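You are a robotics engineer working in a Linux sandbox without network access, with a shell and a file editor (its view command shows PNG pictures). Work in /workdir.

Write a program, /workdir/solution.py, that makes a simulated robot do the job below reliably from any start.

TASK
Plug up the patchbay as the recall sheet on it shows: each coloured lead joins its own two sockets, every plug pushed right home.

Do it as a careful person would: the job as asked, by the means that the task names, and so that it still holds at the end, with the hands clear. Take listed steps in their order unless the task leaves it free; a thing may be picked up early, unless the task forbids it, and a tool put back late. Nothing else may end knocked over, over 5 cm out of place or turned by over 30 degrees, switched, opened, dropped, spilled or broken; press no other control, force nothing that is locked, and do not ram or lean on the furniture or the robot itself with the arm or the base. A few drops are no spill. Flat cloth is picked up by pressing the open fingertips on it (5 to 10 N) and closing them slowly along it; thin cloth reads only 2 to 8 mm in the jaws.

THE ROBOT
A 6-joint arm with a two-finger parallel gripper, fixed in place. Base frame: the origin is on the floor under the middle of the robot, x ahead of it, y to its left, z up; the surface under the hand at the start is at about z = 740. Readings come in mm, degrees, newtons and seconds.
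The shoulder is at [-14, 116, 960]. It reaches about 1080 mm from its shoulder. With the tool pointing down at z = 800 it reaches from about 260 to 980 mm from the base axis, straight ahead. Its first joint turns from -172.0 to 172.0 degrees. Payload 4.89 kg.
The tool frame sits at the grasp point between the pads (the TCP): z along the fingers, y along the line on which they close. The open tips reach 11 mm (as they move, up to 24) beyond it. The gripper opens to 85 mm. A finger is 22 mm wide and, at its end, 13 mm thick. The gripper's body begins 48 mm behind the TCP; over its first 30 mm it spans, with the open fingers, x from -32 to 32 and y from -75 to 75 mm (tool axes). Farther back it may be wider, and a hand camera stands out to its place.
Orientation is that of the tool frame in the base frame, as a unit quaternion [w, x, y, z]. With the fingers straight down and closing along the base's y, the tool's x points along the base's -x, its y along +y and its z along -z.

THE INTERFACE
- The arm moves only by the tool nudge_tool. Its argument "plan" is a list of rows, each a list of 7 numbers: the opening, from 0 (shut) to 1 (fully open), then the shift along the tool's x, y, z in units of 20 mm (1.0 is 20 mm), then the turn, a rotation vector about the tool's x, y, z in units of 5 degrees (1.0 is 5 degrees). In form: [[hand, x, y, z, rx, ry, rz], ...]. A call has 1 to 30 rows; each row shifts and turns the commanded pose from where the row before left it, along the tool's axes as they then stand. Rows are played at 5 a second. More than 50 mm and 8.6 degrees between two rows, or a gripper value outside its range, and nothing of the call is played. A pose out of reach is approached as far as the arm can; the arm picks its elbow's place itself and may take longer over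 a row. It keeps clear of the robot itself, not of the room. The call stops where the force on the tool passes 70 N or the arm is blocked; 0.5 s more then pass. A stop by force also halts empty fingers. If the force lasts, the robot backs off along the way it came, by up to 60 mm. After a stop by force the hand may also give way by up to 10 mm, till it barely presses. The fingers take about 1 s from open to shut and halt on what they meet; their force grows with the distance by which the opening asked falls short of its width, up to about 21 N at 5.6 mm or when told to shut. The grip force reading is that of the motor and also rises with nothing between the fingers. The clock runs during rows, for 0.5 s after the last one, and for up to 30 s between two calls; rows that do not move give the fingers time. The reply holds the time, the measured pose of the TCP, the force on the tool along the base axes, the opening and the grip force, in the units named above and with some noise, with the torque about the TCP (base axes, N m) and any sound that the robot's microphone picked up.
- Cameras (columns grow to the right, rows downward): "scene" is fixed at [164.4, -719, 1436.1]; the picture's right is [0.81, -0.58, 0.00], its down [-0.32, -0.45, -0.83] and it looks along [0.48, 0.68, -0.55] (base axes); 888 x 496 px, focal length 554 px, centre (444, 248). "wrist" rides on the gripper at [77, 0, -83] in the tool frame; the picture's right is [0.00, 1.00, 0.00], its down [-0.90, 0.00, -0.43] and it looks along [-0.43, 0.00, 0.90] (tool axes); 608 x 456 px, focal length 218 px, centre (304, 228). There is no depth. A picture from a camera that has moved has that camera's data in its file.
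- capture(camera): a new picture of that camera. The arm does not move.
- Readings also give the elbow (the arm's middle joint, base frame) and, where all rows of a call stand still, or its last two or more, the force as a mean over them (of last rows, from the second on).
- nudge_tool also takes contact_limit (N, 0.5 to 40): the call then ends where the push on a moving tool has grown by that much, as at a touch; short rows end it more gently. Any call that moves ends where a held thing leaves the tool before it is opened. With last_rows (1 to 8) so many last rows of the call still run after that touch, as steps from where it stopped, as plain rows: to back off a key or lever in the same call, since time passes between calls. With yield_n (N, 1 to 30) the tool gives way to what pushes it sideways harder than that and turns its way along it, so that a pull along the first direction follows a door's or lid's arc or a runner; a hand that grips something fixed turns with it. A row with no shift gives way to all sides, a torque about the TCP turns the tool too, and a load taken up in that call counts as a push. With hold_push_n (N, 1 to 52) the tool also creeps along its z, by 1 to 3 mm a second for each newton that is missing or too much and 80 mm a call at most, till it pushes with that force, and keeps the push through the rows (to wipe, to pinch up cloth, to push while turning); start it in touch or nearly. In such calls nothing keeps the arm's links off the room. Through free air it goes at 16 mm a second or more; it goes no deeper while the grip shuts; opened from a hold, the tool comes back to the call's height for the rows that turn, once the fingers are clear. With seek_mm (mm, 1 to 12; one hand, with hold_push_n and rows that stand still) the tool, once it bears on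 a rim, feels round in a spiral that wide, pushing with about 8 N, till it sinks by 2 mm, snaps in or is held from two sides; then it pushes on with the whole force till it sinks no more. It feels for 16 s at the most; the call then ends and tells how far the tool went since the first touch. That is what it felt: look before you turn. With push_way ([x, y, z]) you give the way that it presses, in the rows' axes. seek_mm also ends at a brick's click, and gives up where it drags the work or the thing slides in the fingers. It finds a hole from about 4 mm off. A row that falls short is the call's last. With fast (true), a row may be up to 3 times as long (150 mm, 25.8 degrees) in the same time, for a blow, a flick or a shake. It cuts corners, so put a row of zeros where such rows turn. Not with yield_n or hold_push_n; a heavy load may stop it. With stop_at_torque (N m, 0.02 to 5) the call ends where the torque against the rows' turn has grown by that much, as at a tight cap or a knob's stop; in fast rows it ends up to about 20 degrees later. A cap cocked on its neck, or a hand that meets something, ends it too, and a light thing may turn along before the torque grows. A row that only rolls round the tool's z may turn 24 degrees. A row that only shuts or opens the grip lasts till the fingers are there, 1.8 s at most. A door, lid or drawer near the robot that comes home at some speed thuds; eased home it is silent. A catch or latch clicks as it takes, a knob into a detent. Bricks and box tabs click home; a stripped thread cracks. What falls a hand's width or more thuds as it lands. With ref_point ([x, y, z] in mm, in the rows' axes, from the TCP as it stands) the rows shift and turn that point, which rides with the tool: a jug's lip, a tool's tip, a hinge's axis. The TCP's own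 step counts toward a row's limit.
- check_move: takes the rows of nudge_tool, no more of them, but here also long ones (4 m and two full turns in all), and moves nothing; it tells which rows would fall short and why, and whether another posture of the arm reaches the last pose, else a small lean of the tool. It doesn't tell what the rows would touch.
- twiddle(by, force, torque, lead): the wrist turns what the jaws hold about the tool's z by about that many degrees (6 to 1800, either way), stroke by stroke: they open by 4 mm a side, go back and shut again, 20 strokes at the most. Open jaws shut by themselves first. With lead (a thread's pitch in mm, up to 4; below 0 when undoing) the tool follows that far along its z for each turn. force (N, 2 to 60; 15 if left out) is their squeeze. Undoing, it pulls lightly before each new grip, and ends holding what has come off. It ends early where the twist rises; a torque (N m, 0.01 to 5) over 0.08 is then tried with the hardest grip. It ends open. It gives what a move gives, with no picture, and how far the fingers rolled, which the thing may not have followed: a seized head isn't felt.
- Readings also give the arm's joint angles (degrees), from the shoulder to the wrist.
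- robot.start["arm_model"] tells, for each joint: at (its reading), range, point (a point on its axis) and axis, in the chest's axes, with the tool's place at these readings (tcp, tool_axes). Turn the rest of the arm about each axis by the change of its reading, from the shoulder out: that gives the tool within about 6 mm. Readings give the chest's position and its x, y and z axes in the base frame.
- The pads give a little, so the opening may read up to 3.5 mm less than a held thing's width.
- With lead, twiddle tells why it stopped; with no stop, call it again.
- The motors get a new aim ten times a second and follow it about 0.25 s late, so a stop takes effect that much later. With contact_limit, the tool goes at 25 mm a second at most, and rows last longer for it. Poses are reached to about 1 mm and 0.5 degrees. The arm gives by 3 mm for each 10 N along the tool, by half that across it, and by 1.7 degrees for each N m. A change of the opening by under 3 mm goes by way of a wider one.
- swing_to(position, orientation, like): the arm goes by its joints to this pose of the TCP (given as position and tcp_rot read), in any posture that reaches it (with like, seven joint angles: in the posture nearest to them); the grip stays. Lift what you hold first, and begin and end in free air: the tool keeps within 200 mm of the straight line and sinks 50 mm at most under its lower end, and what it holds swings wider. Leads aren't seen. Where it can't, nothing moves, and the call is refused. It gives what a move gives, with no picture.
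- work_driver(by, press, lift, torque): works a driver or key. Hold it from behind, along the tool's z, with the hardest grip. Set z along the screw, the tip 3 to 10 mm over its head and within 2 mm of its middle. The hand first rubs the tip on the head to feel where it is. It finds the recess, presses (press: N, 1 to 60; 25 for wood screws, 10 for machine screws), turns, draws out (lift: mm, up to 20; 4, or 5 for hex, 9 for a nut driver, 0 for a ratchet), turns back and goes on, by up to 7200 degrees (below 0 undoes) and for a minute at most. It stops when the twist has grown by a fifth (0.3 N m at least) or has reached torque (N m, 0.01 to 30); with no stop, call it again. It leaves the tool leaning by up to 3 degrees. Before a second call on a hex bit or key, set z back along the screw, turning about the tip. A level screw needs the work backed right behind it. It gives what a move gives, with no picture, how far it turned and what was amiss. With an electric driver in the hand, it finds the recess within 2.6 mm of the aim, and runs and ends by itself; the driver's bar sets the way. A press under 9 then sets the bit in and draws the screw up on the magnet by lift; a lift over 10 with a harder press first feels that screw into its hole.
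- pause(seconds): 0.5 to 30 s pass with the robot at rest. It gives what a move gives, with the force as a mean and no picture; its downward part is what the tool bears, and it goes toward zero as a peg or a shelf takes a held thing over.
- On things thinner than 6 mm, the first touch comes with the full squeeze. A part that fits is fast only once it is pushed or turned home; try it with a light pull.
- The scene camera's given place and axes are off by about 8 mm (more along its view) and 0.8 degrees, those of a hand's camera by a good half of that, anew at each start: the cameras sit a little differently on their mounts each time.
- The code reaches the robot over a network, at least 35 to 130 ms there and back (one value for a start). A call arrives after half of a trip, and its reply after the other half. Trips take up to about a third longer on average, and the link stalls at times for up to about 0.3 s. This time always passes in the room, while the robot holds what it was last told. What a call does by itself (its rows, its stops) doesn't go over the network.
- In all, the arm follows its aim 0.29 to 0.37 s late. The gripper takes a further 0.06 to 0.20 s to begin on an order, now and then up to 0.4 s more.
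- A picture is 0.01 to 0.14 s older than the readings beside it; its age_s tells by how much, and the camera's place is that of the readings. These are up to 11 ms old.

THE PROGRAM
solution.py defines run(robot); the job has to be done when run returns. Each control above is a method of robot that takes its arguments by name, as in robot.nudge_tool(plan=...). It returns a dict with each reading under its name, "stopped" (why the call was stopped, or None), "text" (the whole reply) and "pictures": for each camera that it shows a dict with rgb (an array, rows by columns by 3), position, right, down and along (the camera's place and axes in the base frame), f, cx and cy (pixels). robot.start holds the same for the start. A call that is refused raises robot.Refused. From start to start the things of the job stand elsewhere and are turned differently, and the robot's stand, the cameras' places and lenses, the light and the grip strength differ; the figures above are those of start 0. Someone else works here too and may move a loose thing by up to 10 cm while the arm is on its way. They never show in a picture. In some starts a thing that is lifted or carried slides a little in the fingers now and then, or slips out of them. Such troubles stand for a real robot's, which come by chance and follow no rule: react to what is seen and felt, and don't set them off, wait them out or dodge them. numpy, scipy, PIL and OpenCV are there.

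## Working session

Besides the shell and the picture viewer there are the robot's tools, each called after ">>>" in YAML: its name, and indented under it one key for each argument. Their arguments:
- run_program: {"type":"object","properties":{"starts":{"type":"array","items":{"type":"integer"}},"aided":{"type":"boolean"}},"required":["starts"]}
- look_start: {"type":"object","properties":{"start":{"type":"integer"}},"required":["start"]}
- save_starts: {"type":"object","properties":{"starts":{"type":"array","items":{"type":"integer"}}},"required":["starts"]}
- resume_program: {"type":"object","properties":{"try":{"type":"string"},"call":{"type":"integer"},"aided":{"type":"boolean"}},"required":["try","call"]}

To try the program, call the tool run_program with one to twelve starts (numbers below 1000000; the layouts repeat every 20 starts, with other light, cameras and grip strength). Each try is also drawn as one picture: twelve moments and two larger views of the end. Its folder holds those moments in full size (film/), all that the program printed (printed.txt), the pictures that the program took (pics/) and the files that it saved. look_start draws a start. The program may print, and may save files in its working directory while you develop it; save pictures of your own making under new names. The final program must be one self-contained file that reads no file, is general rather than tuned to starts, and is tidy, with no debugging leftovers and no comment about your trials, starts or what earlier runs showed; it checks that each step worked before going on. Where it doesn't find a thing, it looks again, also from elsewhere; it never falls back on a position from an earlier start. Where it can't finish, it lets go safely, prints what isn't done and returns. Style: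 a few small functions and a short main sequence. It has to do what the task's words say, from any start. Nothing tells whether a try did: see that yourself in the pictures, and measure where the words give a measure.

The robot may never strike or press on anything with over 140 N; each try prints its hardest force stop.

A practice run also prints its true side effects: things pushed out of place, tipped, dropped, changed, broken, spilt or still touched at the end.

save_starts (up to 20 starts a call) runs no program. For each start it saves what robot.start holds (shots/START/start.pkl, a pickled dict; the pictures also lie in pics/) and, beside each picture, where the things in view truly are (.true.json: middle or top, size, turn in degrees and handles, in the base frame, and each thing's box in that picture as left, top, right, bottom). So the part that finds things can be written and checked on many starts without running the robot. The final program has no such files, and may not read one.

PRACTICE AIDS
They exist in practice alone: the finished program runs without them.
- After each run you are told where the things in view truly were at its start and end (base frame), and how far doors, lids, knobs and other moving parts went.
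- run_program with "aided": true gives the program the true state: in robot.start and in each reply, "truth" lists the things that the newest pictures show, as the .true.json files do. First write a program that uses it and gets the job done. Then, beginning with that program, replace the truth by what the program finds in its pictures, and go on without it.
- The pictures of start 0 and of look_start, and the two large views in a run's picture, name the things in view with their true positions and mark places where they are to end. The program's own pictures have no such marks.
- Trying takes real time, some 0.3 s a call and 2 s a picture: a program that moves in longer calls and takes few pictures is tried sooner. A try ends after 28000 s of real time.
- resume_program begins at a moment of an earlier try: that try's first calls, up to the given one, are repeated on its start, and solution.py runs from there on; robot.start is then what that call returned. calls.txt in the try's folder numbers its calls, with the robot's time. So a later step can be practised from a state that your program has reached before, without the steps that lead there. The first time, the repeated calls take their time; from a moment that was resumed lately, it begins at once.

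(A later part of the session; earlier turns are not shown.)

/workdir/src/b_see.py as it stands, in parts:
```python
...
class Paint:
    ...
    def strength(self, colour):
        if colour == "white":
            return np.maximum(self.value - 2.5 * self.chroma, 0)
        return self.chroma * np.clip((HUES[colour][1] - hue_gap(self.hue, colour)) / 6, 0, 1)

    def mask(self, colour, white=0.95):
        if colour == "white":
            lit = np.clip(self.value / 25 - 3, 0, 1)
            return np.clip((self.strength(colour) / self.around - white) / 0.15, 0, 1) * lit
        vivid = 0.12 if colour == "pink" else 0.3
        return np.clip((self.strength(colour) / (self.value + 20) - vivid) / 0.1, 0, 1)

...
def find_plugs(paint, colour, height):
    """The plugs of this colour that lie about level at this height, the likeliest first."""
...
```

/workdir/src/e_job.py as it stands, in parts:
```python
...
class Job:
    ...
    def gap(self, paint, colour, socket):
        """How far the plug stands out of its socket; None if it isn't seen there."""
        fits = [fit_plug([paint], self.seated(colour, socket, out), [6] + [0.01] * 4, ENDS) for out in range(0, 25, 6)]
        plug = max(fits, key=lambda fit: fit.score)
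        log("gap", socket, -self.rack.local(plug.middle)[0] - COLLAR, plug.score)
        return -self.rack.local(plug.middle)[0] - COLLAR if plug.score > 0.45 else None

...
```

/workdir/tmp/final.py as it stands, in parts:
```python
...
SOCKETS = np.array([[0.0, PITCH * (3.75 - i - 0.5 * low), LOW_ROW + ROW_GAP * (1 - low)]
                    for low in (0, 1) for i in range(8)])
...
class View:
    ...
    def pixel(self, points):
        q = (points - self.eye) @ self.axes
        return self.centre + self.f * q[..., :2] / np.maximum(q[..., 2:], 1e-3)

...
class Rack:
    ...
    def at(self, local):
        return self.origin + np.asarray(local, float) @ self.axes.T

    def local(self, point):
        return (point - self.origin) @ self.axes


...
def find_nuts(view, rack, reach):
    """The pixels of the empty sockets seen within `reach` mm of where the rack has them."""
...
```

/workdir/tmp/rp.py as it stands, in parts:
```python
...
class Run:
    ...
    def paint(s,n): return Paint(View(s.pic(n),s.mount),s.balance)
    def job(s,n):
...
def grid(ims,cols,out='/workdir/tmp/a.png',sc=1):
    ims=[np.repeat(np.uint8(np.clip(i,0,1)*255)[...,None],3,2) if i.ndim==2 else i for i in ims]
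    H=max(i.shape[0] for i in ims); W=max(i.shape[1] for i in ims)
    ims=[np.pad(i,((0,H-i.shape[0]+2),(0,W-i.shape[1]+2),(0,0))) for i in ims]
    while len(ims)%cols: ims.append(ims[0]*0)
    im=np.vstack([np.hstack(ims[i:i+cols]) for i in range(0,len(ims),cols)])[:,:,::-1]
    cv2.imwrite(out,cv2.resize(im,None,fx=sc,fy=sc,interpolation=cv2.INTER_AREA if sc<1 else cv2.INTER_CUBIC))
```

```bash
cd /workdir; sed -n 1,290p src/e_job.py
```

```text
# Heights of a plug over the table: carried past the sockets, and with its whole lead hanging free.
CARRY, HANG = 155, 460
# The bother from which a plug counts as blocked, and the gap from which it counts as not home.
BLOCKED, PROUD = 300, 2.5


class Job:
    """What is known of the rack and the leads, and the steps that plug them."""

    def __init__(self, robot):
        self.arm, self.mount = Arm(robot), np.zeros(6)
        self.plugged, self.proud, self.places, self.missed = {}, {}, {}, []

    def look(self):
        return Paint(View(self.arm.picture(), self.mount), self.balance)

    def look_down(self, x, y):
        """Look at the table round a place in the rack's frame."""
        self.arm.move(self.rack.at([np.clip(x + 35, -310, -55), y, 225]), tool_rot(self.rack.yaw, 5), step=45, still=1)
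        return self.look()

    def look_at_panel(self, y):
        self.arm.move(self.rack.at([-40, y, 215]), tool_rot(self.rack.yaw, 10), step=45, still=1)
        return self.look()

    def seated(self, colour, socket, out=0.0):
        return Plug(colour, [*self.rack.at(SOCKETS[socket] - [COLLAR + out, 0, 0]), self.rack.yaw, 0])

    def holding(self, grip, place, heading=0.0):
        """The hand's pose with the held plug level at a place in the rack's frame."""
        return hand_pose(grip, Plug(None, [*self.rack.at(place), self.rack.yaw + heading, 0]))

    def find_rack(self):
        """Find the rack from afar, then measure it and the camera's mount from close by."""
        arm, enough = self.arm, 0.4 * (len(SOCKETS) - len(self.plugged))
        for y in (0, -150, 150):
            arm.move(np.array([450, y, 1020.0]), tool_rot(0, 45), step=45, still=1)
            far = arm.picture()
            rack, _, nuts = calibrate([far], spot_rack(View(far, self.mount), 740)[0], self.mount)
            log("far", rack.pose, nuts)
            if nuts < enough:
                continue
            pictures = []
            for *place, yaw, tilt in [(-110, 0, 200, 0, 62), (-90, -60, 170, 35, 45), (-90, 60, 170, -35, 45),
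                                      (-60, 0, 160, 0, 25)]:
                arm.move(rack.at(place), tool_rot(rack.yaw + yaw, tilt), step=45, still=2)
                pictures.append(arm.picture())
            rack, mount, nuts = calibrate(pictures, rack, self.mount)
            log("rack", rack.pose, mount, nuts)
            if nuts >= enough:
                view, table = View(pictures[-1], mount), rack.at(patch_of(range(-140, -20, 4), range(-150, 150, 4)))
                self.rack, self.mount, self.balance = rack, mount, grey_gains(view.sample(view.rgb, table[None]))
                return True
        return False

    def find_patch(self):
        """Read the recall sheet."""
        for place in ([-120, 0, 415], [-160, 40, 430], [-100, -40, 390]):
            self.arm.move(self.rack.at(place), tool_rot(self.rack.yaw, 65), step=45, still=1)
            self.patch = read_sheet(View(self.arm.picture(), self.mount), self.rack)
            if self.patch:
                return True
        return False

    def find_leads(self):
        """Note roughly where each lead's plugs lie."""
        paints = [self.look_down(-150, y) for y in (-200, 200)]
        for colour, (lower, _) in self.patch.items():
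            plugs = [p for paint in paints for p in find_plugs(paint, colour, self.rack.table + RADIUS)]
            plugs = [p for p in plugs if p.score > max(0.5, max(p.score for p in plugs) - 0.2)]
            places = [self.rack.local(p.middle)[:2] for p in plugs] or [(-130, SOCKETS[lower, 1])]
            self.places[colour] = np.median(places, axis=0)
        log("places", {c: p.round() for c, p in self.places.items()})

    def as_expected(self, paint):
        """Whether the rack stands where it did and its plugs are still in; takes note of what has changed."""
        nuts, y = set(find_nuts(paint.view, self.rack, 4)), self.rack.local(paint.view.eye)[1]
        if not nuts and sum(s not in self.plugged and abs(at[1] - y) < 150 for s, at in enumerate(SOCKETS)) > 3:
            log("RACK GONE")
            return not self.find_rack()
        came_out = nuts & set(self.plugged)
        for socket in came_out:
            log("CAME OUT", socket)
            self.places[self.plugged.pop(socket)] = np.array([-120, SOCKETS[socket, 1]])
        return not came_out

    def loose_plugs(self, paint, colour):
        """The plugs of this colour in the picture that are in no socket."""
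        taken = [paint.view.pixel(self.seated(c, s).middle) for s, c in self.plugged.items() if c == colour]
        found = []
        for height in (RADIUS, 45):
            for plug in find_plugs(paint, colour, self.rack.table + height):
                pixel, (x, y, _) = paint.view.pixel(plug.middle), self.rack.local(plug.middle)
                off_rack = x < -12 or abs(y) > 270
                if plug.score > 0.55 and off_rack and all(np.linalg.norm(pixel - t) > 9 for t in taken):
                    found.append(plug)
                    taken.append(pixel)
        return sorted(found, key=lambda plug: -plug.score)

    def has_room(self, pos, rot):
        """Whether the hand can take this pose, clear of the rack and of the plugs in it."""
        x, y, z = self.rack.local(pos + HAND @ rot.T).T
        plugs = np.array([any(abs(at - SOCKETS[s, 1]) < 45 for s in self.plugged) for at in y])
        front = np.where(plugs & (z > 45), -44, -3)
        return can_reach(pos, rot) and not np.any((x > front) & (abs(y) < 258) & (z < 160))

    def grasp_for(self, plug):
        """The hand's pose and opening to take a plug, turned a little if it has no room otherwise; or None."""
        for off in (0, 7, -7, 14, -14, 21, -21):
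            pos, rot = hand_pose(GRIP, Plug(None, [*plug.middle, plug.yaw + off, np.clip(plug.rise, -20, 12)]))
            if self.has_room(pos, rot):
                return pos, rot, NARROW + 0.45 * abs(off)
        return None

    def bother(self, paint, plug):
        """How awkward it would be to take this plug; from BLOCKED on, its lead is better drawn clear first."""
        place = self.rack.local(plug.middle)
        if not self.grasp_for(plug):
            return np.inf
        pads = plug.middle + patch_of(range(-8, 17, 4), (-25, -20, -15, 15, 20, 25)) @ plug.axes().T
        clutter = 1 - paint.view.sample(paint.bare(), pads[None]).mean()
        buried = plug.colour not in self.plugged.values() and covered(place, self.patch, self.plugged, 25) > 0
        return (BLOCKED * (buried + self.failures(plug.middle, 15)) + 200 * clutter + 80 * (1 - plug.score)
                + 0.1 * np.linalg.norm(place[:2] - self.places[plug.colour]))

    def search(self, colour):
        """Look for the lead's loose plugs, first where it was last known."""
        x, y = self.places[colour]
        for x, y in [(x, y), (x - 110, 0.7 * y), (-200, np.copysign(300, y)), (-200, 0), (-200, np.copysign(300, -y))]:
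            paint = self.look_down(x, np.clip(y, -430, 400))
            plugs = self.loose_plugs(paint, colour)[:2]
            plugs = [p for p in plugs if p.score > min(0.7, plugs[0].score - 0.15) and self.failures(p.middle, 15) < 2]
            log("search", (round(x), round(y)), [(self.rack.local(p.middle).round(), int(p.yaw), round(float(p.score), 2), np.round(self.bother(paint, p))) for p in plugs])
            if plugs:
                break
        return paint, plugs

    def failures(self, place, within):
        """How many of the latest grasps near this place came to nothing."""
        return sum(np.linalg.norm(place - at, axis=-1) < within for at in self.missed[-5:])

    def clear_spot(self, paint, colour, socket, side, later=frozenset()):
        """The cost and place of the best spot on that side of the socket for a plug to lie while `later` is plugged."""
        bare, y0 = paint.bare(but=colour), SOCKETS[socket, 1]
        next_up = [self.places[c] for c, ends in self.patch.items() if set(ends) & later and c != colour]
        free_ends = [self.places[c] for c, ends in self.patch.items() if sum(s in self.plugged for s in ends) == 1
                     and c != colour]

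        def cost(x, y):
            around = self.rack.at([x, y, 3] + patch_of(range(-50, 51, 3), side * np.arange(-40, 66, 3)))
            clutter = 1 - paint.view.sample(bare, around[None]).mean()
            buried = sum(bool(covered((x + 45, y), self.patch, {*self.plugged, *later}, m)) for m in (35, 60))
            across = sum(min(y, y0) - 50 < at[1] < max(y, y0) + 50 for at in next_up)
            crowded = sum(max(1 - abs(at[0] - x) / 80, 0) for at in free_ends if abs(at[1] - y) < 150)
            remote = 0.1 * abs(x + 220) + 0.5 * max(abs(y) - 310, 0)
            return 150 * clutter + 50 * (buried + crowded) + 40 * across + remote

        return min((cost(x, y), (x, y)) for x in range(-300, -179, 20) for y in y0 + side * np.array([150, 170, 190]))

    def choose(self, paint, plugs, zone, steps):
        """The handiest plug and its bother; for a lead's first plug also the spot to lay its other one on.

        A lead lies down tidily only toward the side that it is already bent to."""
        colour, socket, _ = steps[0]
        later = {socket, *(s for _, s, _ in takewhile(lambda step: step[0] != colour, steps[1:]))}
        spots = {way: self.clear_spot(zone, colour, socket, way, later) for way in (1, -1)} if zone else {0: (0, None)}
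        options = [(np.inf, np.inf, None, None)]
        for plug in plugs:
            bent, bother = sum((p.middle - plug.middle) @ plug.side for p in plugs), self.bother(paint, plug)
            for way, (cost, spot) in spots.items():
                options.append((bother + cost + 70 * (bent * way < 0), bother, plug, spot))
        log("spots", spots, "->", min(options, key=lambda option: option[0])[::3])
        return min(options, key=lambda option: option[0])[1:]

    def hover(self, pos, rot, opening):
        """Come down over a grasp from above."""
        self.arm.opening = opening
        self.arm.follow([(np.r_[pos[:2], self.rack.table + CARRY + 25], rot), (pos + 70 * UP, rot)], step=35, still=1)

    def touch_down(self, pos, rot, opening):
        """Lower the hand to a grasp; False if it meets something on the way."""
        self.arm.opening = opening
        self.arm.move(pos + 22 * UP, rot, step=20)
        self.arm.move(pos - 2.5 * UP, rot, step=2, contact_limit=4)
        log("down", self.arm.pos - pos, self.arm.force, opening)
        return self.arm.pos[2] < max(pos[2], self.rack.table + RADIUS - GRIP.middle[2]) + 2.5

    def measure(self, far, plug):
        """Measure a plug from close by, or from elsewhere if it is hidden there; ends over it. None if it is gone."""
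        self.hover(*self.grasp_for(plug))
        near = self.look()
        found = locate(far, plug, near, self.loose_plugs(near, plug.colour), self.rack.table)
        if not found:
            near = self.look_down(*self.rack.local(plug.middle + 100 * plug.axis)[:2])
            found = locate(far, plug, near, self.loose_plugs(near, plug.colour), self.rack.table)
            log("second view", found and found.score)
            if found:
                self.hover(*self.grasp_for(plug))
        log("fit", found and (self.rack.local(found.middle), found.pose[3:], found.score))
        return found if found and self.grasp_for(found) else None

    def make_room(self, plug):
        """Come down ahead of a plug, slide back along it and spread the fingers, to push its neighbours aside."""
        arm, (pos, rot, _) = self.arm, self.grasp_for(plug)
        ahead = pos + 60 * plug.axis * [1, 1, 0]
        if not self.has_room(ahead, rot):
            return False
        arm.move(pos + 25 * UP)
        if not self.touch_down(ahead, rot, OPEN):
            return False
        arm.move(arm.pos + 0.7 * UP)
        arm.move(np.r_[pos[:2], arm.pos[2]], step=4, contact_limit=5)
        log("slid", arm.pos - pos, arm.force)
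        arm.grip(2 * OPEN)
        return True

    def pick(self, plug):
        """Shut the fingers on a plug's barrel and lift it; gives where it sits in the hand, or None."""
        arm = self.arm
        arm.move(arm.pos + 0.7 * UP)
        arm.grip(0)
        level = arm.rot @ tool_rot(0, TILT).T
        grip = Plug(plug.colour, plug.moved(level.T, -level.T @ arm.pos).pose * [1, 0, 1, 0, 1])
        log("shut", arm.width, grip.pose, arm.force)
        return grip if self.holds_plug() and self.lift() else None

    def holds_plug(self):
        return 12.5 < self.arm.width < 15.5

    def let_go(self):
        """Open the fingers and take the hand up out of the leads."""
        arm = self.arm
        arm.relax()
        arm.grip(max(arm.opening, OPEN))
        back = arm.pos - 35 * arm.rot[:, 2]
        arm.follow([(back, arm.rot), (np.r_[back[:2], max(back[2], self.rack.table + 195)], arm.rot)], step=25)

    def lift(self):
        """Lift the held plug, gently among other leads; if its lead is caught, lay it down again."""
        arm, start = self.arm, self.arm.pos
        among = covered(self.rack.local(start) + [30, 0, 0], self.patch, self.plugged, 40)
        pace = {"step": 5, "contact_limit": 8} if among else {"step": 22}
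        if arm.move(np.r_[start[:2], self.rack.table + CARRY + 20], **pace):
            return True
        if arm.width > 1.5:
            arm.move(start + 5 * UP, step=5, contact_limit=12)
        arm.grip(OPEN)
        return False

    def lay_partner(self, grip, socket, spot):
        """Lift the whole lead, and lower it so that its free plug comes to lie at the spot."""
        (x, y), y0 = spot, SOCKETS[socket, 1]
        start, hang = self.rack.local(self.arm.pos), np.array([x + 80, y0 + 1.08 * (y - y0), HANG])
        path = [[np.clip(start[0], -200, -130), start[1], HANG + 40], hang + 40 * UP, hang]
        if not self.arm.follow([self.holding(grip, place) for place in path], step=28, still=3):
            return False
        self.places[grip.colour] = np.array(spot)
        return self.arm.move(*self.holding(grip, [-85, y0, CARRY]), step=22)

    def see_grip(self, grip):
        """Measure the held plug and the sockets anew; None if the plug can't go in as it is held."""
        picture = self.arm.picture()
        self.rack = calibrate([picture], self.rack, self.mount, [4, 4, 0.01, 0.5] + [0.01] * 6)[0]
        log("track", self.rack.pose)
        paint = Paint(View({**picture, **self.arm.camera}, self.mount), self.balance)
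        seen = fit_plug([paint], grip, [1.5, 0.01, 1, 0.01, 10], ENDS)
        if grip.colour == "white" and seen.rise > grip.rise + 2:  # its shaded front is easily seen too far forward
            seen = fit_plug([paint], grip, [1.5, 0.01, 1, 0.01, 0.01], REAR)
        log("grip", grip.pose, seen.pose, seen.score, self.arm.width, truth(seen.moved(self.arm.rot @ tool_rot(0, TILT).T, self.arm.pos)))
        return seen if self.holds_plug() and seen.score > 0.4 and -25 < seen.rise < 9 else None

    def enter(self, grip, socket, lean):
        """Bring the held plug's tip into the socket; gives where it sits in the hand, or None."""
        arm = self.arm

        def pose(out):
            return hand_pose(grip, self.seated(grip.colour, socket, out), lean)

        pos, rot = pose(48)
        above = pos + self.rack.axes @ [-18, -0.6 * lean, CARRY - SOCKETS[socket, 2]]
        if not arm.follow([(above, rot), (pos, rot)], step=20, still=1):
            return None
        for _ in range(3):
            if not (grip := self.see_grip(grip)):
                return None
            arm.settle(*pose(35))
            arm.move(*pose(20), step=1.5, contact_limit=8)
            log("enter", self.rack.axes.T @ (arm.pos - pose(0)[0]), arm.force)
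```

```bash
cd /workdir; sed -n 290,530p src/e_job.py
```

```text
            log("enter", self.rack.axes.T @ (arm.pos - pose(0)[0]), arm.force)
            if 24 < (pose(0)[0] - arm.pos) @ self.rack.inward < 33:
                arm.follow([], still=3, hold_push_n=9, seek_mm=4, push_way=(arm.rot.T @ self.rack.inward).tolist())
                log("seek", self.rack.axes.T @ (arm.pos - pose(0)[0]), arm.force)
            if (pose(0)[0] - arm.pos) @ self.rack.inward < 24:
                return grip
            arm.move(*pose(48), step=10, still=1)
        return None

    def gap(self, paint, colour, socket):
        """How far the plug stands out of its socket; None if it isn't seen there."""
        fits = [fit_plug([paint], self.seated(colour, socket, out), [6] + [0.01] * 4, ENDS) for out in range(0, 25, 6)]
        plug = max(fits, key=lambda fit: fit.score)
        log("gap", socket, -self.rack.local(plug.middle)[0] - COLLAR, plug.score)
        return -self.rack.local(plug.middle)[0] - COLLAR if plug.score > 0.45 else None

    def push_home(self, grip, socket, lean, snaps):
        """Push until the plug snaps home, taking a new hold where that is needed; else draw it out again."""
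        arm, inward = self.arm, self.rack.inward
        for _ in range(3):
            home = hand_pose(grip, self.seated(grip.colour, socket), lean)[0]
            arm.move(arm.pos + ((home - arm.pos) @ inward + 6) * inward, step=1.5, contact_limit=21, still=1)
            short = (home - arm.pos) @ inward
            log("push", self.rack.axes.T @ (arm.pos - home), arm.force, arm.snaps - snaps)
            if arm.snaps > snaps and short < 2.5:
                return True
            arm.relax()
            arm.grip(OPEN)
            gap = self.gap(self.look(), grip.colour, socket)
            if gap is not None and gap < 1.5:
                return True
            grip = self.regrip(grip.colour, socket, max(short, 2) if gap is None else gap, lean)
            if not self.holds_plug():
                break
        if not arm.move(arm.pos - 45 * inward, step=3, contact_limit=20):
            arm.grip(OPEN)
        return False

    def regrip(self, colour, socket, gap, lean):
        """Take hold of a plug that stands out of its socket."""
        grip = Plug(colour, GRIP.pose + [2, 0, 0, 0, 0])
        self.arm.settle(*hand_pose(grip, self.seated(colour, socket, gap), lean))
        self.arm.grip(0)
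        return grip

    def spot_beside(self, paint, colour, socket):
        """The best spot on either side of a socket, and that side."""
        return min((*self.clear_spot(paint, colour, socket, side), side) for side in (1, -1))[1:]

    def put_down(self, colour, socket):
        """Lay what the fingers still hold on a clear part of the table."""
        arm = self.arm
        arm.follow([], still=4)
        self.places[colour] = self.rack.local(arm.pos)[:2]
        if arm.opening == 0 and arm.width > 1.5 and self.lift():
            spot, side = self.spot_beside(self.look_down(-260, SOCKETS[socket, 1]), None, socket)
            arm.follow([self.holding(GRIP, [*spot, z], 80 * side) for z in (CARRY, 55)], step=25)
            arm.move(*self.holding(GRIP, [*spot, RADIUS], 80 * side), step=4, contact_limit=3)
            self.places[colour] = np.array(spot)

    def cable_grasp(self, paint, colour, miss, heading):
        """The hand's pose for a clear stretch of the cable, where `miss` of its place is least; or None."""
        points, yaws, scores = find_cable(paint, colour, self.rack.table + 2.5)
        good = (scores > 0.3) & (np.hypot(*points.T[:2]) > 345) & (self.rack.local(points)[:, 0] < -110)
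        good &= self.failures(points, 35) == 0
        if not good.any():
            return None
        points, yaws, scores = points[good], yaws[good], scores[good]
        buried = np.array([covered(place, self.patch, self.plugged, 20) > 0 for place in self.rack.local(points)])
        i = np.argmax(scores - 0.008 * miss(points) - 0.3 * buried)
        log("cable", self.rack.local(points[i]), yaws[i], scores[i])
        return points[i] + 21.5 * UP, tool_rot((yaws[i] - heading + 90) % 180 - 90 + heading, 0), NARROW

    def take_cable(self, zone, colour, miss):
        """Grasp the cable where cable_grasp() has it, after a second look from close by; False if it isn't held."""
        arm = self.arm
        if not (rough := self.cable_grasp(zone, colour, miss, self.rack.yaw)):
            return False
        self.hover(*rough)
        near = self.look()
        grasp = self.cable_grasp(near, colour, lambda points: np.linalg.norm(points - rough[0], axis=1), near.view.yaw)
        if grasp:
            self.touch_down(*grasp)
            arm.grip(0)
            log("cable shut", arm.width, self.rack.local(arm.pos))
        held = grasp and 1.5 < arm.width < 8
        self.missed = [] if held else [*self.missed, rough[0]]
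        return held

    def move_lead(self, colour):
        """Draw an unplugged lead out by its bend, and lay it down beside the rack, askew so that its plugs part."""
        arm, rack, plugs = self.arm, self.rack, self.rack.at([*self.places[colour], 0])
        zone = self.look_down(-290, self.places[colour][1])
        if not self.take_cable(zone, colour, lambda points: off_far_end(points, plugs)):
            return
        others = [self.places[c][1] for c in self.patch if c != colour and c not in self.plugged.values()]
        sides = sorted((-325, 325), key=lambda y: abs(y - self.places[colour][1]))
        y = max(sides, key=lambda y: min([130] + [abs(y - other) for other in others]))
        dx, dy, _ = plugs - arm.pos
        yaw = wrap(heading_of(arm.rot) - np.degrees(np.arctan2(dy, dx)) - np.copysign(50, y))
        rot = tool_rot(rack.yaw + np.clip(yaw, -100, 100), 0)
        path = [(-240, rack.local(arm.pos)[1], 440), (-200, y, 440), (-20, y, 390), (-50, y, 310), (-230, y, 210)]
        if arm.follow([(arm.pos + 280 * UP, arm.rot)] + [(rack.at(p), rot) for p in path], step=28):
            arm.move(rack.at([-300, y, 45]), step=22)
            self.places[colour] = np.array([-100, 0.9 * y])
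        else:
            self.places[colour] = rack.local(arm.pos)[:2]
            arm.move(rack.at([-260, self.places[colour][1], 45]), step=22)

    def free_end(self, colour, socket, plug):
        """Draw the free end of a half plugged lead to a clear spot, its plug pointing away from the socket."""
        arm, rack, anchor = self.arm, self.rack, self.seated(colour, socket).middle
        y0 = SOCKETS[socket, 1]

        def miss(points):
            return abs(np.linalg.norm(points - plug.middle, axis=1) - 55) if plug else off_far_end(points, anchor)

        zone = self.look_down(-300, y0)
        if not self.take_cable(zone, colour, miss):
            return
        (x, y), side = self.spot_beside(zone, colour, socket)
        onward = plug.middle - arm.pos if plug else arm.pos - anchor
        rot = tool_rot(rack.yaw + side * (80 if -arm.rot[:, 0] @ onward > 0 else -100), 0)
        clear = rack.at([-310, np.clip(rack.local(arm.pos)[1], y0 - 150, y0 + 150), 110])
        path = [(arm.pos + 25 * UP, arm.rot), (clear, arm.rot), (rack.at([x, y - 30 * side, 110]), rot),
                (rack.at([x, y - 55 * side, 45]), rot)]
        if not arm.follow(path, step=5, contact_limit=7):
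            arm.move(np.r_[arm.pos[:2], rack.table + 45], step=5, contact_limit=7)
        self.places[colour] = rack.local(arm.pos)[:2] + [0, 50 * side]

    def plug_in(self, steps, before):
        """Try the first of the steps; tells what came of it, as `before` does for the earlier tries."""
        colour, socket, lean = steps[0]
        log("==", colour, socket, lean, before)
        anchor = next((s for s, c in self.plugged.items() if c == colour), None)
        zone = self.look_down(-260, SOCKETS[socket, 1]) if anchor is None else None
        paint, plugs = self.search(colour)
        if not self.as_expected(paint):
            return "changed"
        bother, plug, spot = self.choose(paint, plugs, zone, steps)
        if plugs:
            self.places[colour] = self.rack.local((plug or plugs[0]).middle)[:2]
        if (before[-1:] in (["not in"], ["home"]) or not plug) and self.found_in(colour, socket):
            return "found in"
        if not plug or bother >= BLOCKED and before[-2:] != ["pulled"] * 2:
            if anchor is None:
                self.move_lead(colour)
            else:
                self.free_end(colour, anchor, plugs[0] if plugs else None)
            log("pulled", self.rack.local(self.arm.pos), self.arm.width, self.arm.force)
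            return "pulled"
        exact = self.measure(paint, plug)
        reached = exact and self.touch_down(*self.grasp_for(exact))
        if exact and not reached and before[-1:] != ["made room"] and self.make_room(exact):
            return "made room"
        if not (grip := reached and self.pick(exact)):
            self.missed.append(plug.middle)
            return "missed"
        self.missed, snaps = [], self.arm.snaps
        held = (not spot or self.lay_partner(grip, socket, spot)) and self.enter(grip, socket, lean)
        if held and self.push_home(held, socket, lean, snaps):
            self.plugged[socket] = colour
            return "home"
        scene(self)
        self.put_down(colour, socket)
        return "not in"

    def found_in(self, colour, socket):
        """Whether the socket has its plug after all; if that stands out, it is pushed home."""
        paint = self.look_at_panel(SOCKETS[socket, 1])
        gap = self.gap(paint, colour, socket)
        if gap is None or not shows(paint, self.seated(colour, socket, gap)):
            return False
        if gap < 10 and socket in find_nuts(paint.view, self.rack, 4):
            return False
        self.plugged[socket] = colour
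        if gap > PROUD:
            self.press_again(socket, gap)
        return socket in self.plugged

    def inspect(self):
        """Look along the panel; gives how far each plug that is seen stands out of its socket."""
        gaps = {}
        for y in (-130, 0, 130):
            paint = self.look_at_panel(y)
            self.as_expected(paint)
            for socket, colour in self.plugged.items():
                if abs(SOCKETS[socket, 1] - y) < 110 and (gap := self.gap(paint, colour, socket)) is not None:
                    gaps[socket] = min(gap, gaps.get(socket, gap))
        return {socket: gap for socket, gap in gaps.items() if socket in self.plugged}

    def press_again(self, socket, gap):
        """Push home a plug that has crept out of its socket."""
        colour, lean = self.plugged[socket], lean_for(socket, self.plugged)
        if lean is not None:
            pos, rot = hand_pose(GRIP, self.seated(colour, socket, gap), lean)
            self.arm.opening = OPEN
            self.arm.move(pos - 150 * rot[:, 2], rot)
            self.arm.move(pos - 10 * rot[:, 2], step=5, contact_limit=6)
            if not self.push_home(self.regrip(colour, socket, gap, lean), socket, lean, self.arm.snaps):
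                self.put_down(self.plugged.pop(socket), socket)
            self.let_go()

    def plug_all(self):
        """Plug whatever can be reached, trying each socket several times if need be."""
        tries = [[] for _ in SOCKETS]
        while steps := plan(self.patch, self.places, self.plugged, {s for s, t in enumerate(tries) if len(t) >= 12}):
            socket = steps[0][1]
            tries[socket].append(self.plug_in(steps, tries[socket]))
            self.let_go()
        print("plugged", len(self.plugged), "tries", {s: t for s, t in enumerate(tries) if t and t != ["home"]})

    def finish(self):
        """Plug, inspect and mend, a few times over if need be."""
        for _ in range(3):
            for socket, gap in self.proud.items():
                self.press_again(socket, gap)
            self.plug_all()
            self.proud = {socket: gap for socket, gap in self.inspect().items() if gap > PROUD}
            if not self.undone():
                break
        self.arm.move(self.rack.at([-250, 0, 350]))

    def undone(self):
        home = set(self.plugged) - set(self.proud)
        return [colour for colour, ends in self.patch.items() if not home.issuperset(ends)]


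def run(robot):
    job = Job(Spy(robot))
    if not (job.find_rack() and job.find_patch()):
        print("Nothing is plugged: the patchbay or its recall sheet was not found.")
        return
    try:
        job.find_leads()
        job.finish()
    except robot.Refused as refusal:
        print("Stopped, as the robot refused a move:", refusal)
        job.let_go()
    undone = job.undone()
    print("Not plugged right home: " + ", ".join(undone) if undone else "Every lead is plugged as the sheet shows.")
```

```bash
cd /workdir; cat lg.sh pm.py tmp/rp.py tries.py; ls runs/027_start254 | head; sh lg.sh 027_start254 | head -150 | cut -c1-220
```

```text
# short view of a log:  sh lg.sh 014_start42 [width]
grep -vE "\] (track|gap|spots|enter|grip|push) " runs/$1*/log.txt | sed -E 's/array|np.float64|np.float32//g; s/ T err.*//; s/ None$//; s/\(\(/(/g; s/\]\)/]/g; s/\.,/,/g; s/\.\]/]/g; s/ +/ /g; s/^\[([0-9]+) [0-9]+ [0-9]+\]/\1/' | cut -c1-${2:-130}
import sys,glob,cv2,numpy as np
# pm.py run cols scale call...  (call numbers as in log: nearest capture at or before)
run=glob.glob('runs/%s*'%sys.argv[1])[0]; cols=int(sys.argv[2]); sc=float(sys.argv[3])
caps=[int(l.split()[0]) for l in open(run+'/calls.txt') if 'capture' in l]
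pics=[p for p in sorted(glob.glob(run+'/pics/*.png'),key=lambda p:int(p.split('/')[-1].split('_')[0])) if not p.split('/')[-1].startswith('000')]
caps=caps[-len(pics):]
ims=[]
for a in sys.argv[4:]:
    i=max(k for k,c in enumerate(caps) if c<=int(a)); im=cv2.imread(pics[i])
    if 'wrist' in pics[i]: im=np.ascontiguousarray(im[::-1,::-1][(0 if a.startswith('+') else 100):])
    else: im=cv2.resize(im,(608,340),interpolation=cv2.INTER_AREA)
    im=cv2.resize(im,None,fx=sc,fy=sc,interpolation=cv2.INTER_CUBIC if sc>1 else cv2.INTER_AREA)
    cv2.putText(im,str(caps[i]),(5,18),0,0.6,(0,255,255),2); ims.append(im)
H=max(i.shape[0] for i in ims); W=max(i.shape[1] for i in ims)
ims=[np.pad(i,((0,H-i.shape[0]+2),(0,W-i.shape[1]+2),(0,0))) for i in ims]
while len(ims)%cols: ims.append(ims[0]*0)
cv2.imwrite('tmp/a.png',np.vstack([np.hstack(ims[i:i+cols]) for i in range(0,len(ims),cols)]))
# replay helpers
import pickle,glob,sys,time,json,re
for f in ('a_geo','b_see','c_arm','d_plan','e_job'): exec(open('/workdir/src/%s.py'%f).read())
np.set_printoptions(precision=2,suppress=True,linewidth=180)
log=lambda *a:None
PATCH=dict(green=(8,1),red=(10,0),white=(9,2),yellow=(12,3),blue=(14,4),pink=(11,5),orange=(15,6),purple=(13,7))
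class Run:
    def __init__(s,n):
        s.dir=glob.glob('/workdir/runs/%s*'%n)[0]
        caps=[int(l.split()[0]) for l in open(s.dir+'/calls.txt') if 'capture' in l]
        pics=[p for p in sorted(glob.glob(s.dir+'/pics/*.png'),key=lambda p:int(p.split('/')[-1].split('_')[0])) if not p.split('/')[-1].startswith('000')]
        s.pics=dict(zip(caps,pics)); s.lines=open(s.dir+'/log.txt').read().split('\n')
        l=[l for l in s.lines if '] rack ' in l][0]; n0=int(l[1:].split()[0])
        a,b=[np.array(x.split(),float) for x in re.findall(r'\[([^\]]*)\]',l)[1:3]]
        s.rack,s.mount=Rack(a),b
        v=View(s.pic(n0),b); s.balance=grey_gains(v.sample(v.rgb,s.rack.at(patch_of(range(-140,-20,4),range(-150,150,4)))[None])); s.n0=n0
    def pic(s,n):
        f=s.pics[max(c for c in s.pics if c<=n)]; j=json.load(open(f[:-4]+'.json'))
        return {**{k:np.array(v) if isinstance(v,list) else v for k,v in j.items()},'rgb':cv2.imread(f)[:,:,::-1].copy()}
    def paint(s,n): return Paint(View(s.pic(n),s.mount),s.balance)
    def job(s,n):
        j=Job.__new__(Job); j.rack,j.mount,j.balance,j.patch,j.plugged,j.missed=s.rack,s.mount,s.balance,PATCH,{},[]
        cur=None
        for l in s.lines:
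            if not l.startswith('[') or int(l[1:].split()[0])>n: continue
            m=re.search(r'== (\w+) (\d+)',l)
            if m: cur=m.group(1),int(m.group(2))
            if '] push' in l and l.endswith(' 1'): j.plugged[cur[1]]=cur[0]
        return j
def grid(ims,cols,out='/workdir/tmp/a.png',sc=1):
    ims=[np.repeat(np.uint8(np.clip(i,0,1)*255)[...,None],3,2) if i.ndim==2 else i for i in ims]
    H=max(i.shape[0] for i in ims); W=max(i.shape[1] for i in ims)
    ims=[np.pad(i,((0,H-i.shape[0]+2),(0,W-i.shape[1]+2),(0,0))) for i in ims]
    while len(ims)%cols: ims.append(ims[0]*0)
    im=np.vstack([np.hstack(ims[i:i+cols]) for i in range(0,len(ims),cols)])[:,:,::-1]
    cv2.imwrite(out,cv2.resize(im,None,fx=sc,fy=sc,interpolation=cv2.INTER_AREA if sc<1 else cv2.INTER_CUBIC))
import sys,re,glob
# prints only the steps that were not a plain success
L=[l for l in open(glob.glob('runs/%s*'%sys.argv[1])[0]+'/log.txt') if l.startswith('[')]
blocks=[]
for l in L:
    if '] == ' in l: blocks.append([])
    if blocks: blocks[-1].append(l)
def short(l):
    l=re.sub(r'array|np.float64|np.float32| T err.*| None$','',l.rstrip()); l=re.sub(r'^\[(\d+) \d+ \d+\]',r'\1',l)
    l=l.replace('((','(').replace('])',']').replace('.,',',').replace('.]',']'); l=re.sub(r"\['(missed|pulled|home|changed).*",'',l)
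    return re.sub(' +',' ',l)[:125]
for b in blocks:
    ok=sum('] push' in l for l in b)==1 and any('] push' in l and l.endswith(' 1\n') for l in b) and not any(k in l for l in b for k in('seek','STOP','HEARD','SHORT','CAME'))
    if ok and b[0].rstrip().endswith('[]'): continue
    for l in b:
        if re.search(r'\] (track|spots|cable \[|shut)',l) or ok and not re.search(r'\] (==|search)',l): continue
        if '] gap' in l and b is blocks[-1]: continue
        print(short(l))
calls.txt
film
film.png
log.txt
pics
printed.txt
solution.py
2 far [697.2 -57.8 737.2 1.7] 16
10 rack [696.7 -62.3 739. 1.2] [-1.4 2.2 -0.8 0. -0.5 0. ] 14
16 places {'red': ([ 7, 392], 'orange': ([ -89, -189], 'yellow': ([-108, 100], 'green': ([-112, 374], 'blue': ([-118, 15], 'purple
16 == white 9 0.00 []
20 search (29, 95) []
22 search (-81, 67) [([-111, 206, 7], 4, 0.67, (77.0)), ([141, 292, 45], 92, 0.6, (inf))]
24 fit ([-111.8, 203.3, 7.7], ([-0.4, -0.7], (0.7424242424242424))
26 down [-0.2 0.4 -0.9] [-0.1 0.4 0.5] 18.00
28 shut 14.00 [ 5.2 -0. -20.8 0. -0.1] [-0.4 0.4 0.5]
39 == white 2 0.00 []
41 search (-220, 267) [([ 31, 339, 7], -76, 0.57, (183.0))]
45 second view
45 fit
47 == white 2 0.00 ['missed']
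49 search (31, 339) [([-37, 65, 7], -180, 0.59, (inf)), ([125, 392, 45], 68, 0.55, (208.0))]
53 second view
53 fit
55 == white 2 0.00 ['missed', 'missed']
57 search (125, 392) []
59 search (15, 275) [([126, 329, 45], 68, 0.57, (inf))]
63 cable [-127.7 97. 2.5] 20 0.30585337
65 cable [-159.4 96.8 2.5] 30 0.77375835
67 down [0. 0.2 1.1] [-0.4 0.1 0.1] 18.00
68 cable shut 3.80 [-159.2 97.1 25.1]
69 SHORT [529.4 30.8 793.3] [421. 29. 834.5] {'contact_limit': 7} [ 2.2 0.5 -0.6]
70 pulled [-165. 97.2 43.9] 3.80 [ 3.6 0.4 -1.3]
73 == white 2 0.00 ['missed', 'missed', 'pulled']
75 search (-165, 147) []
77 search (-275, 103) []
79 search (-200, 300) [([ 13, 353, 45], 68, 0.58, (211.0))]
83 second view
83 fit
85 == white 2 0.00 ['missed', 'missed', 'pulled', 'missed']
87 search (13, 353) [([128, 410, 45], 124, 0.56, (184.0))]
91 second view
91 fit
93 == white 2 0.00 ['missed', 'missed', 'pulled', 'missed', 'missed']
95 search (128, 410) []
97 search (18, 287) []
99 search (-200, 300) [([ 15, 354, 45], 68, 0.58, (487.0))]
101 cable [-250.2 93.3 2.5] 80 0.8862286
103 cable [-174.6 90. 2.5] 30 0.9862397
105 down [-0.2 -0.6 1.2] [ 0.7 -0.7 0.8] 18.00
106 cable shut 4.00 [-174.6 89.5 25.3]
107 SHORT [513.5 23.6 793.2] [407.1 21.1 839.1] {'contact_limit': 7} [ 3.6 1.2 -0.7]
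108 pulled [-181.7 89.8 45.2] 4.00 [ 5.4 1.5 -0.5]
111 == white 2 0.00 ['missed', 'missed', 'pulled', 'missed', 'missed', 'pulled']
113 search (-182, 140) []
115 search (-292, 98) []
117 search (-200, 300) [([ 52, 371, 7], -36, 0.56, (205.0))]
121 second view
121 fit
123 == white 2 0.00 ['missed', 'missed', 'pulled', 'missed', 'missed', 'pulled', 'missed']
125 search (52, 371) [([126, 426, 45], 68, 0.56, (171.0))]
129 second view
129 fit
131 == white 2 0.00 ['missed', 'missed', 'pulled', 'missed', 'missed', 'pulled', 'missed', 'missed']
133 search (126, 426) [([-214, 286, 7], 84, 0.61, (168.0))]
137 second view 0.85
138 fit ([-212.2, 285.8, 7.4], ([82.9, -0.5], (0.8484848484848485))
140 down [-0.1 0.1 -0.4] [ 0.1 -0.6 1. ] 18.00
142 shut 13.40 [ 4.7 -0. -20.8 0. 0.2] [-0.1 -0.4 -0.6]
152 == green 8 0.00 []
156 search (-112, 374) [([-120, 394, 7], -4, 0.86, (55.0)), ([-104, 349, 7], -4, 0.76, (22.0))]
158 fit ([-103.6, 351.4, 6.9], ([ 0.5, -0.9], (1.0))
160 down [-0. 1. 0] [0.4 0.1 0.4] 18.00
162 shut 13.90 [ 5. -0. -21.5 0. -0.1] [ 0.5 -0.7 -0.7]
176 == green 1 0.00 []
178 search (-220, 319) [([-202, 326, 7], 76, 0.82, (17.0))]
180 fit ([-202.3, 326.7, 8.2], ([74.8, -1.5], (0.9393939393939394))
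182 down [ 0.3 -0.9 -1.4] [-0.4 -1.8 1.3] 18.00
184 shut 13.70 [ 5.8 0. -19.3 0. -0. ] [0.5 0.5 0.9]
193 == red 10 38.00 []
197 search (7, 392) [([ 23, 410, 7], -20, 0.98, (4.0)), ([ -8, 374, 7], -20, 0.98, (4.0))]
199 fit ([ -6.9, 374.3, 6.2], ([-20. , 0.5], (0.9393939393939394))
201 down [ 1.9 -0.6 0.7] [-0.3 -1.1 -0.2] 18.00
203 shut 13.70 [ 4. -0. -22.5 0. -0. ] [-0.4 0.1 -0.3]
216 == red 0 0.00 []
218 search (-220, 255) [([-214, 257, 7], 84, 0.97, (3.0))]
220 fit ([-215. , 257.2, 7.7], ([86. , -1.5], (0.9545454545454546))
222 down [-0. -0.3 -1. ] [ 0. -0.6 2.9] 18.00
224 shut 14.00 [ 5.3 -0. -19.7 0. -0. ] [ 0. -0.3 0.7]
233 == pink 11 0.00 []
237 search (-140, -78) [([-147, -100, 7], 4, 0.9, (10.0)), ([-132, -55, 7], 4, 0.86, (13.0))]
239 fit ([-133. , -54.4, 8.5], ([3.3, 0.4], (0.8333333333333334))
241 down [-0.6 -1. -1.4] [0.3 0.5 1.9] 18.00
243 shut 13.90 [ 5.7 0. -19.2 -0. -0. ] [-0.4 -0.1 0.2]
256 == yellow 12 0.00 []
260 search (-108, 100) [([-115, 121, 7], -140, 0.71, (inf)), ([-97, 145, 7], 12, 0.65, (464.0))]
260 CAME OUT 9
262 == pink 5 0.00 []
264 search (-220, -137) []
266 search (-330, -96) [([-226, -123, 7], -76, 0.81, (43.0))]
268 fit ([-226.4, -124.3, 7. ], ([-80.9, 5. ], (0.8484848484848485))
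270 down [-0.4 0.1 0.5] [0.1 0.6 0.5] 18.00
272 shut 14.10 [ 4.8 0. -22. 0. -0.1] [0.5 0.3 0. ]
281 == blue 14 0.00 []
285 search (-118, 15) [([-122, 32, 7], -12, 0.92, (325.0))]
287 cable [-317.1 34.5 2.5] -20 0.82326126
289 cable [-308.5 30.6 2.5] -20 0.85512197
291 down [-0.3 0.2 1.2] [1.1 0. 1.3] 18.00
292 cable shut 4.30 [-308.8 30.8 25.2]
295 pulled [-300.8 324.2 45.6] 4.30 [0.1 1. 0.1]
297 == blue 14 0.00 ['pulled']
301 search (-100, 292) [([-85, 320, 7], -4, 0.96, (6.0)), ([-142, 205, 7], -36, 0.95, (314.0))]
303 fit ([-85.7, 320.5, 7.8], ([-6.6, -0.6], (1.0))
305 down [ 0.3 -0.3 -1. ] [ 0.2 -0.2 0.3] 18.00
307 shut 14.00 [ 4.7 0. -20.4 0. 0. ] [0.4 0.3 1.2]
320 == blue 4 0.00 []
322 search (-220, -293) [([-216, -272, 7], -84, 0.94, (62.0))]
324 fit ([-218.2, -272.3, 12.8], ([-82. , -1.2], (1.0))
326 down [ 0.2 -1.1 -1.9] [ 0.2 -0.3 0.2] 18.00
328 shut 13.60 [ 4.4 -0. -18.4 0. -0. ] [-0.6 1.2 0.7]
339 == orange 15 0.00 []
343 search (-89, -189) [([ -85, -212, 7], -4, 0.98, (4.0)), ([ -94, -166, 7], -4, 0.96, (306.0))]
345 fit ([ -84.7, -211.5, 8.4], ([-6, -0], (0.9545454545454546))
347 down [-0.5 -0.4 -1.4] [ 0.1 -0.1 -0.2] 18.00
349 shut 13.90 [ 5.5 0. -19.2 -0. 0.1] [0.5 0. 0.5]
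363 == orange 6 0.00 []
365 search (-300, -45) [([-303, -29, 7], 108, 0.97, (34.0))]
367 fit ([-302.3, -28.7, 7.6], ([107.7, -2. ], (0.9696969696969697))
369 down [ 0.3 0.1 -0.9] [-0.2 0.4 0.1] 18.00
371 shut 13.70 [ 5. 0. -19.8 0. 0.1] [-0.2 0.2 0.6]
```

```bash
cd /workdir; python3 pm.py 027_start254 2 1.3 16 41 133 260
```

```text
(no output)
```

View /workdir/tmp/a.png

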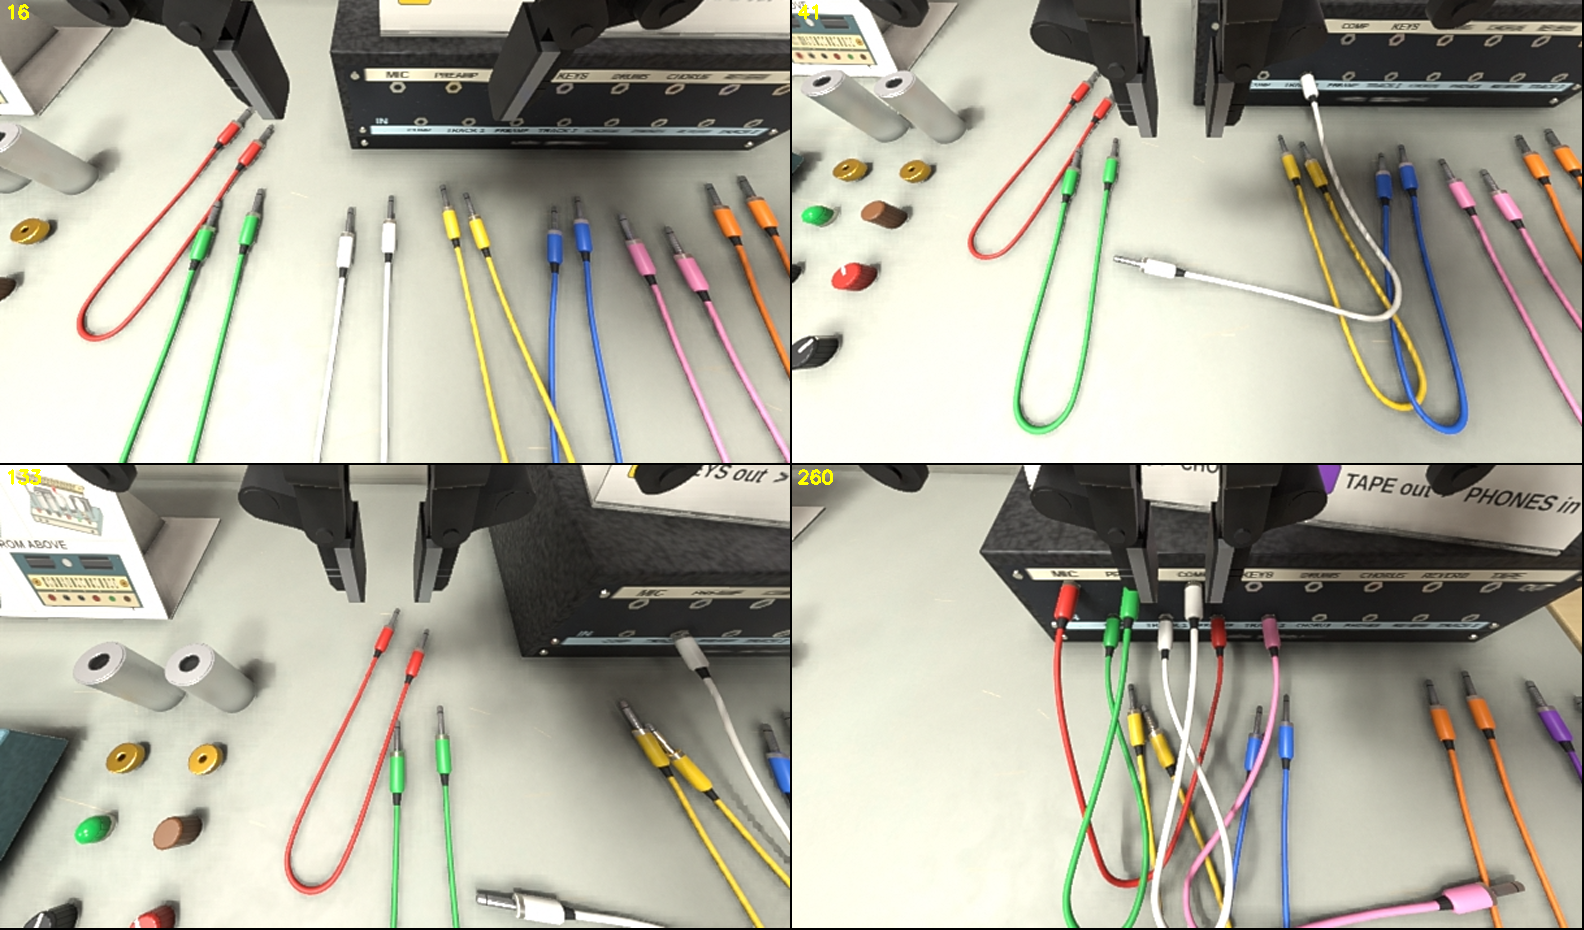

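```bash
cd /workdir; cat > tmp/t20.py <<'E'
exec(open('/workdir/tmp/rp.py').read())
r=Run('027_start254'); print(r.balance)
ims=[]
for n in (16,41):
    p=r.paint(n); ims+= [p.view.rgb[::-1,::-1], p.mask('white')[::-1,::-1]]
p=r.paint(41)
for pl in find_plugs(p,'white',r.rack.table+7): print(r.rack.local(pl.middle),pl.yaw,pl.score)
px=p.view.pixel(r.rack.at([-213,268,7])).astype(int); print(px)
for c in range(3): print(p.view.rgb[px[1]-9:px[1]+10:1,px[0]-3:px[0]+4:3,c].T)
print(p.around[px[1],px[0]],p.strength('white')[px[1]-9:px[1]+10,px[0]])
p=r.paint(260); px=p.view.pixel(r.rack.at(SOCKETS[9])).astype(int)
ims.append(cv2.resize(p.view.rgb[px[1]-45:px[1]+30,px[0]-50:px[0]+50][::-1,::-1],None,fx=6,fy=6,interpolation=cv2.INTER_CUBIC))
ims.append(p.mask('yellow')[::-1,::-1])
print(find_nuts(p.view,r.rack,4).keys())
j=r.job(260)
log=print
for s,c in j.plugged.items(): j.gap(p,c,s)
grid(ims,2)
E
python3 tmp/t20.py; grep -n "gap\|push" runs/027_start254/log.txt | cut -c1-120
```

```text
[0.97 0.98 1.05]
[ 30.76 328.01   7.  ] 76.0 0.5689186
[ 27.76 340.     7.  ] -28.0 0.5084059
[ 24.74 370.     7.  ] 68.0 0.46580794
[30.92 91.01  7.  ] 12.0 0.45791453
[309 148]
[[208 203 200 186 136 121 101  55  70 161 174 185 192 203 214 222 224 226 234]
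 [205 201 204 212  95  65  97  95  60  57 125 179 188 193 197 210 221 226 232]
 [203 201 199 202 111  65 104 130 137 148 153 184 167 163 190 197 199 210 218]]
[[209 205 201 186 135 120 100  55  71 162 175 185 189 199 211 220 224 226 234]
 [206 202 206 214  97  65  97  95  60  57 126 179 188 191 196 210 222 227 233]
 [203 201 200 202 111  64 102 129 136 147 152 183 165 160 189 197 200 210 218]]
[[193 190 186 174 126 114  95  50  64 153 163 170 172 181 194 204 207 209 216]
 [190 186 190 201  89  61  94  92  56  52 117 166 171 172 178 193 205 209 215]
 [188 186 186 190 102  59  98 125 132 142 146 174 153 145 173 181 184 194 201]]
235.0 [193.52 189.82 189.22 172.46 100.04  69.38  79.69  77.66  60.57  66.91 116.24 162.43 179.73 178.7  188.94 199.97 207.09 212.59 216.93]
dict_keys([3, 4, 5, 6, 7, 9, 12, 13, 14, 15])
gap 9 2.771655245387624 1.0
gap 2 -0.06806191485015844 1.0
gap 8 0.18559921262367496 1.0
gap 1 0.5850373280058534 0.5333333333333333
gap 10 0.1371134951528319 0.9333333333333333
gap 0 -0.10133392231990968 0.8666666666666667
gap 11 -0.023165622546045483 0.9333333333333333
14:[36 70 93] push [-0.   0.2 -0.1] [-20.1  -2.3   3.8] 1
29:[61 115 148] gap 2 5.94 0.53
81:[150 282 386] push [-0.6  0.5  0.6] [-2.   0.1  0. ] 1
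91:[173 324 443] push [ 0.7  0.3 -0. ] [-18.6   1.8   1.8] 1
101:[191 358 493] push [-1.   0.1  0.5] [-1.5 -0.1  0.7] 1
111:[214 404 575] push [ 1.8  0.9 -0.6] [-0.3 -0.2 -0.6] 1
121:[230 436 641] push [ 0.5  0.4 -0.4] [-20.7  -1.    2.2] 1
131:[253 479 735] push [-0.2  0.6  0.3] [-20.2   0.6   5. ] 1
145:[278 522 803] push [ 1.3  0.5 -0.2] [-12.2  -0.2  -1.3] 1
163:[318 604 948] push [-0.1  0.2 -0.2] [-0.6 -0.5  0.9] 1
173:[337 640 1021] push [0.2 0.1 0.6] [-1.7  0.1 -0.1] 1
183:[360 685 1116] push [-0.2  0.4  0.3] [-19.7   4.    2.3] 1
193:[378 725 1214] push [ 0.2 -0.1  0.5] [-2.  -0.3  0. ] 1
194:[382 729 1224] gap 5 0.74 0.87
195:[382 729 1224] gap 14 0.23 1.00
196:[382 729 1225] gap 15 0.42 0.93
197:[382 729 1225] gap 6 0.27 1.00
198:[384 732 1229] gap 2 0.24 1.00
199:[384 732 1230] gap 10 0.36 1.00
200:[384 732 1230] gap 11 0.36 0.60
201:[384 732 1231] gap 5 1.29 0.80
202:[384 732 1231] gap 4 0.37 1.00
203:[386 736 1235] gap 2 0.74 1.00
204:[386 736 1236] gap 8 0.68 1.00
205:[386 736 1236] gap 1 0.69 1.00
206:[386 736 1237] gap 10 0.82 1.00
207:[386 736 1237] gap 0 0.50 0.80
208:[388 740 1243] gap 5 0.43 0.87
209:[388 740 1243] gap 14 0.07 1.00
210:[388 740 1244] gap 15 0.28 0.87
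211:[388 740 1245] gap 6 0.10 1.00
212:[390 744 1250] gap 2 0.49 1.00
213:[390 744 1250] gap 10 0.55 1.00
214:[390 744 1250] gap 11 0.52 0.87
215:[390 744 1250] gap 5 1.64 0.80
216:[390 744 1251] gap 4 0.64 1.00
217:[392 747 1256] gap 2 0.73 1.00
218:[392 747 1256] gap 8 0.71 1.00
219:[392 747 1256] gap 1 0.77 1.00
220:[392 747 1256] gap 10 0.64 0.87
221:[392 747 1257] gap 0 0.48 0.87
222:[394 751 1262] gap 5 0.46 1.00
223:[394 751 1263] gap 14 0.40 1.00
224:[394 751 1263] gap 15 0.23 0.80
225:[394 751 1263] gap 6 0.16 0.93
226:[396 754 1268] gap 2 0.11 1.00
227:[396 754 1268] gap 10 0.26 1.00
228:[396 754 1268] gap 11 -0.11 0.80
229:[396 754 1269] gap 5 1.33 0.80
230:[396 754 1269] gap 4 0.43 1.00
231:[398 757 1274] gap 2 0.52 1.00
232:[398 757 1274] gap 8 0.35 1.00
233:[398 757 1274] gap 1 0.44 1.00
234:[398 757 1274] gap 10 0.48 1.00
235:[398 757 1275] gap 0 0.52 1.00
```

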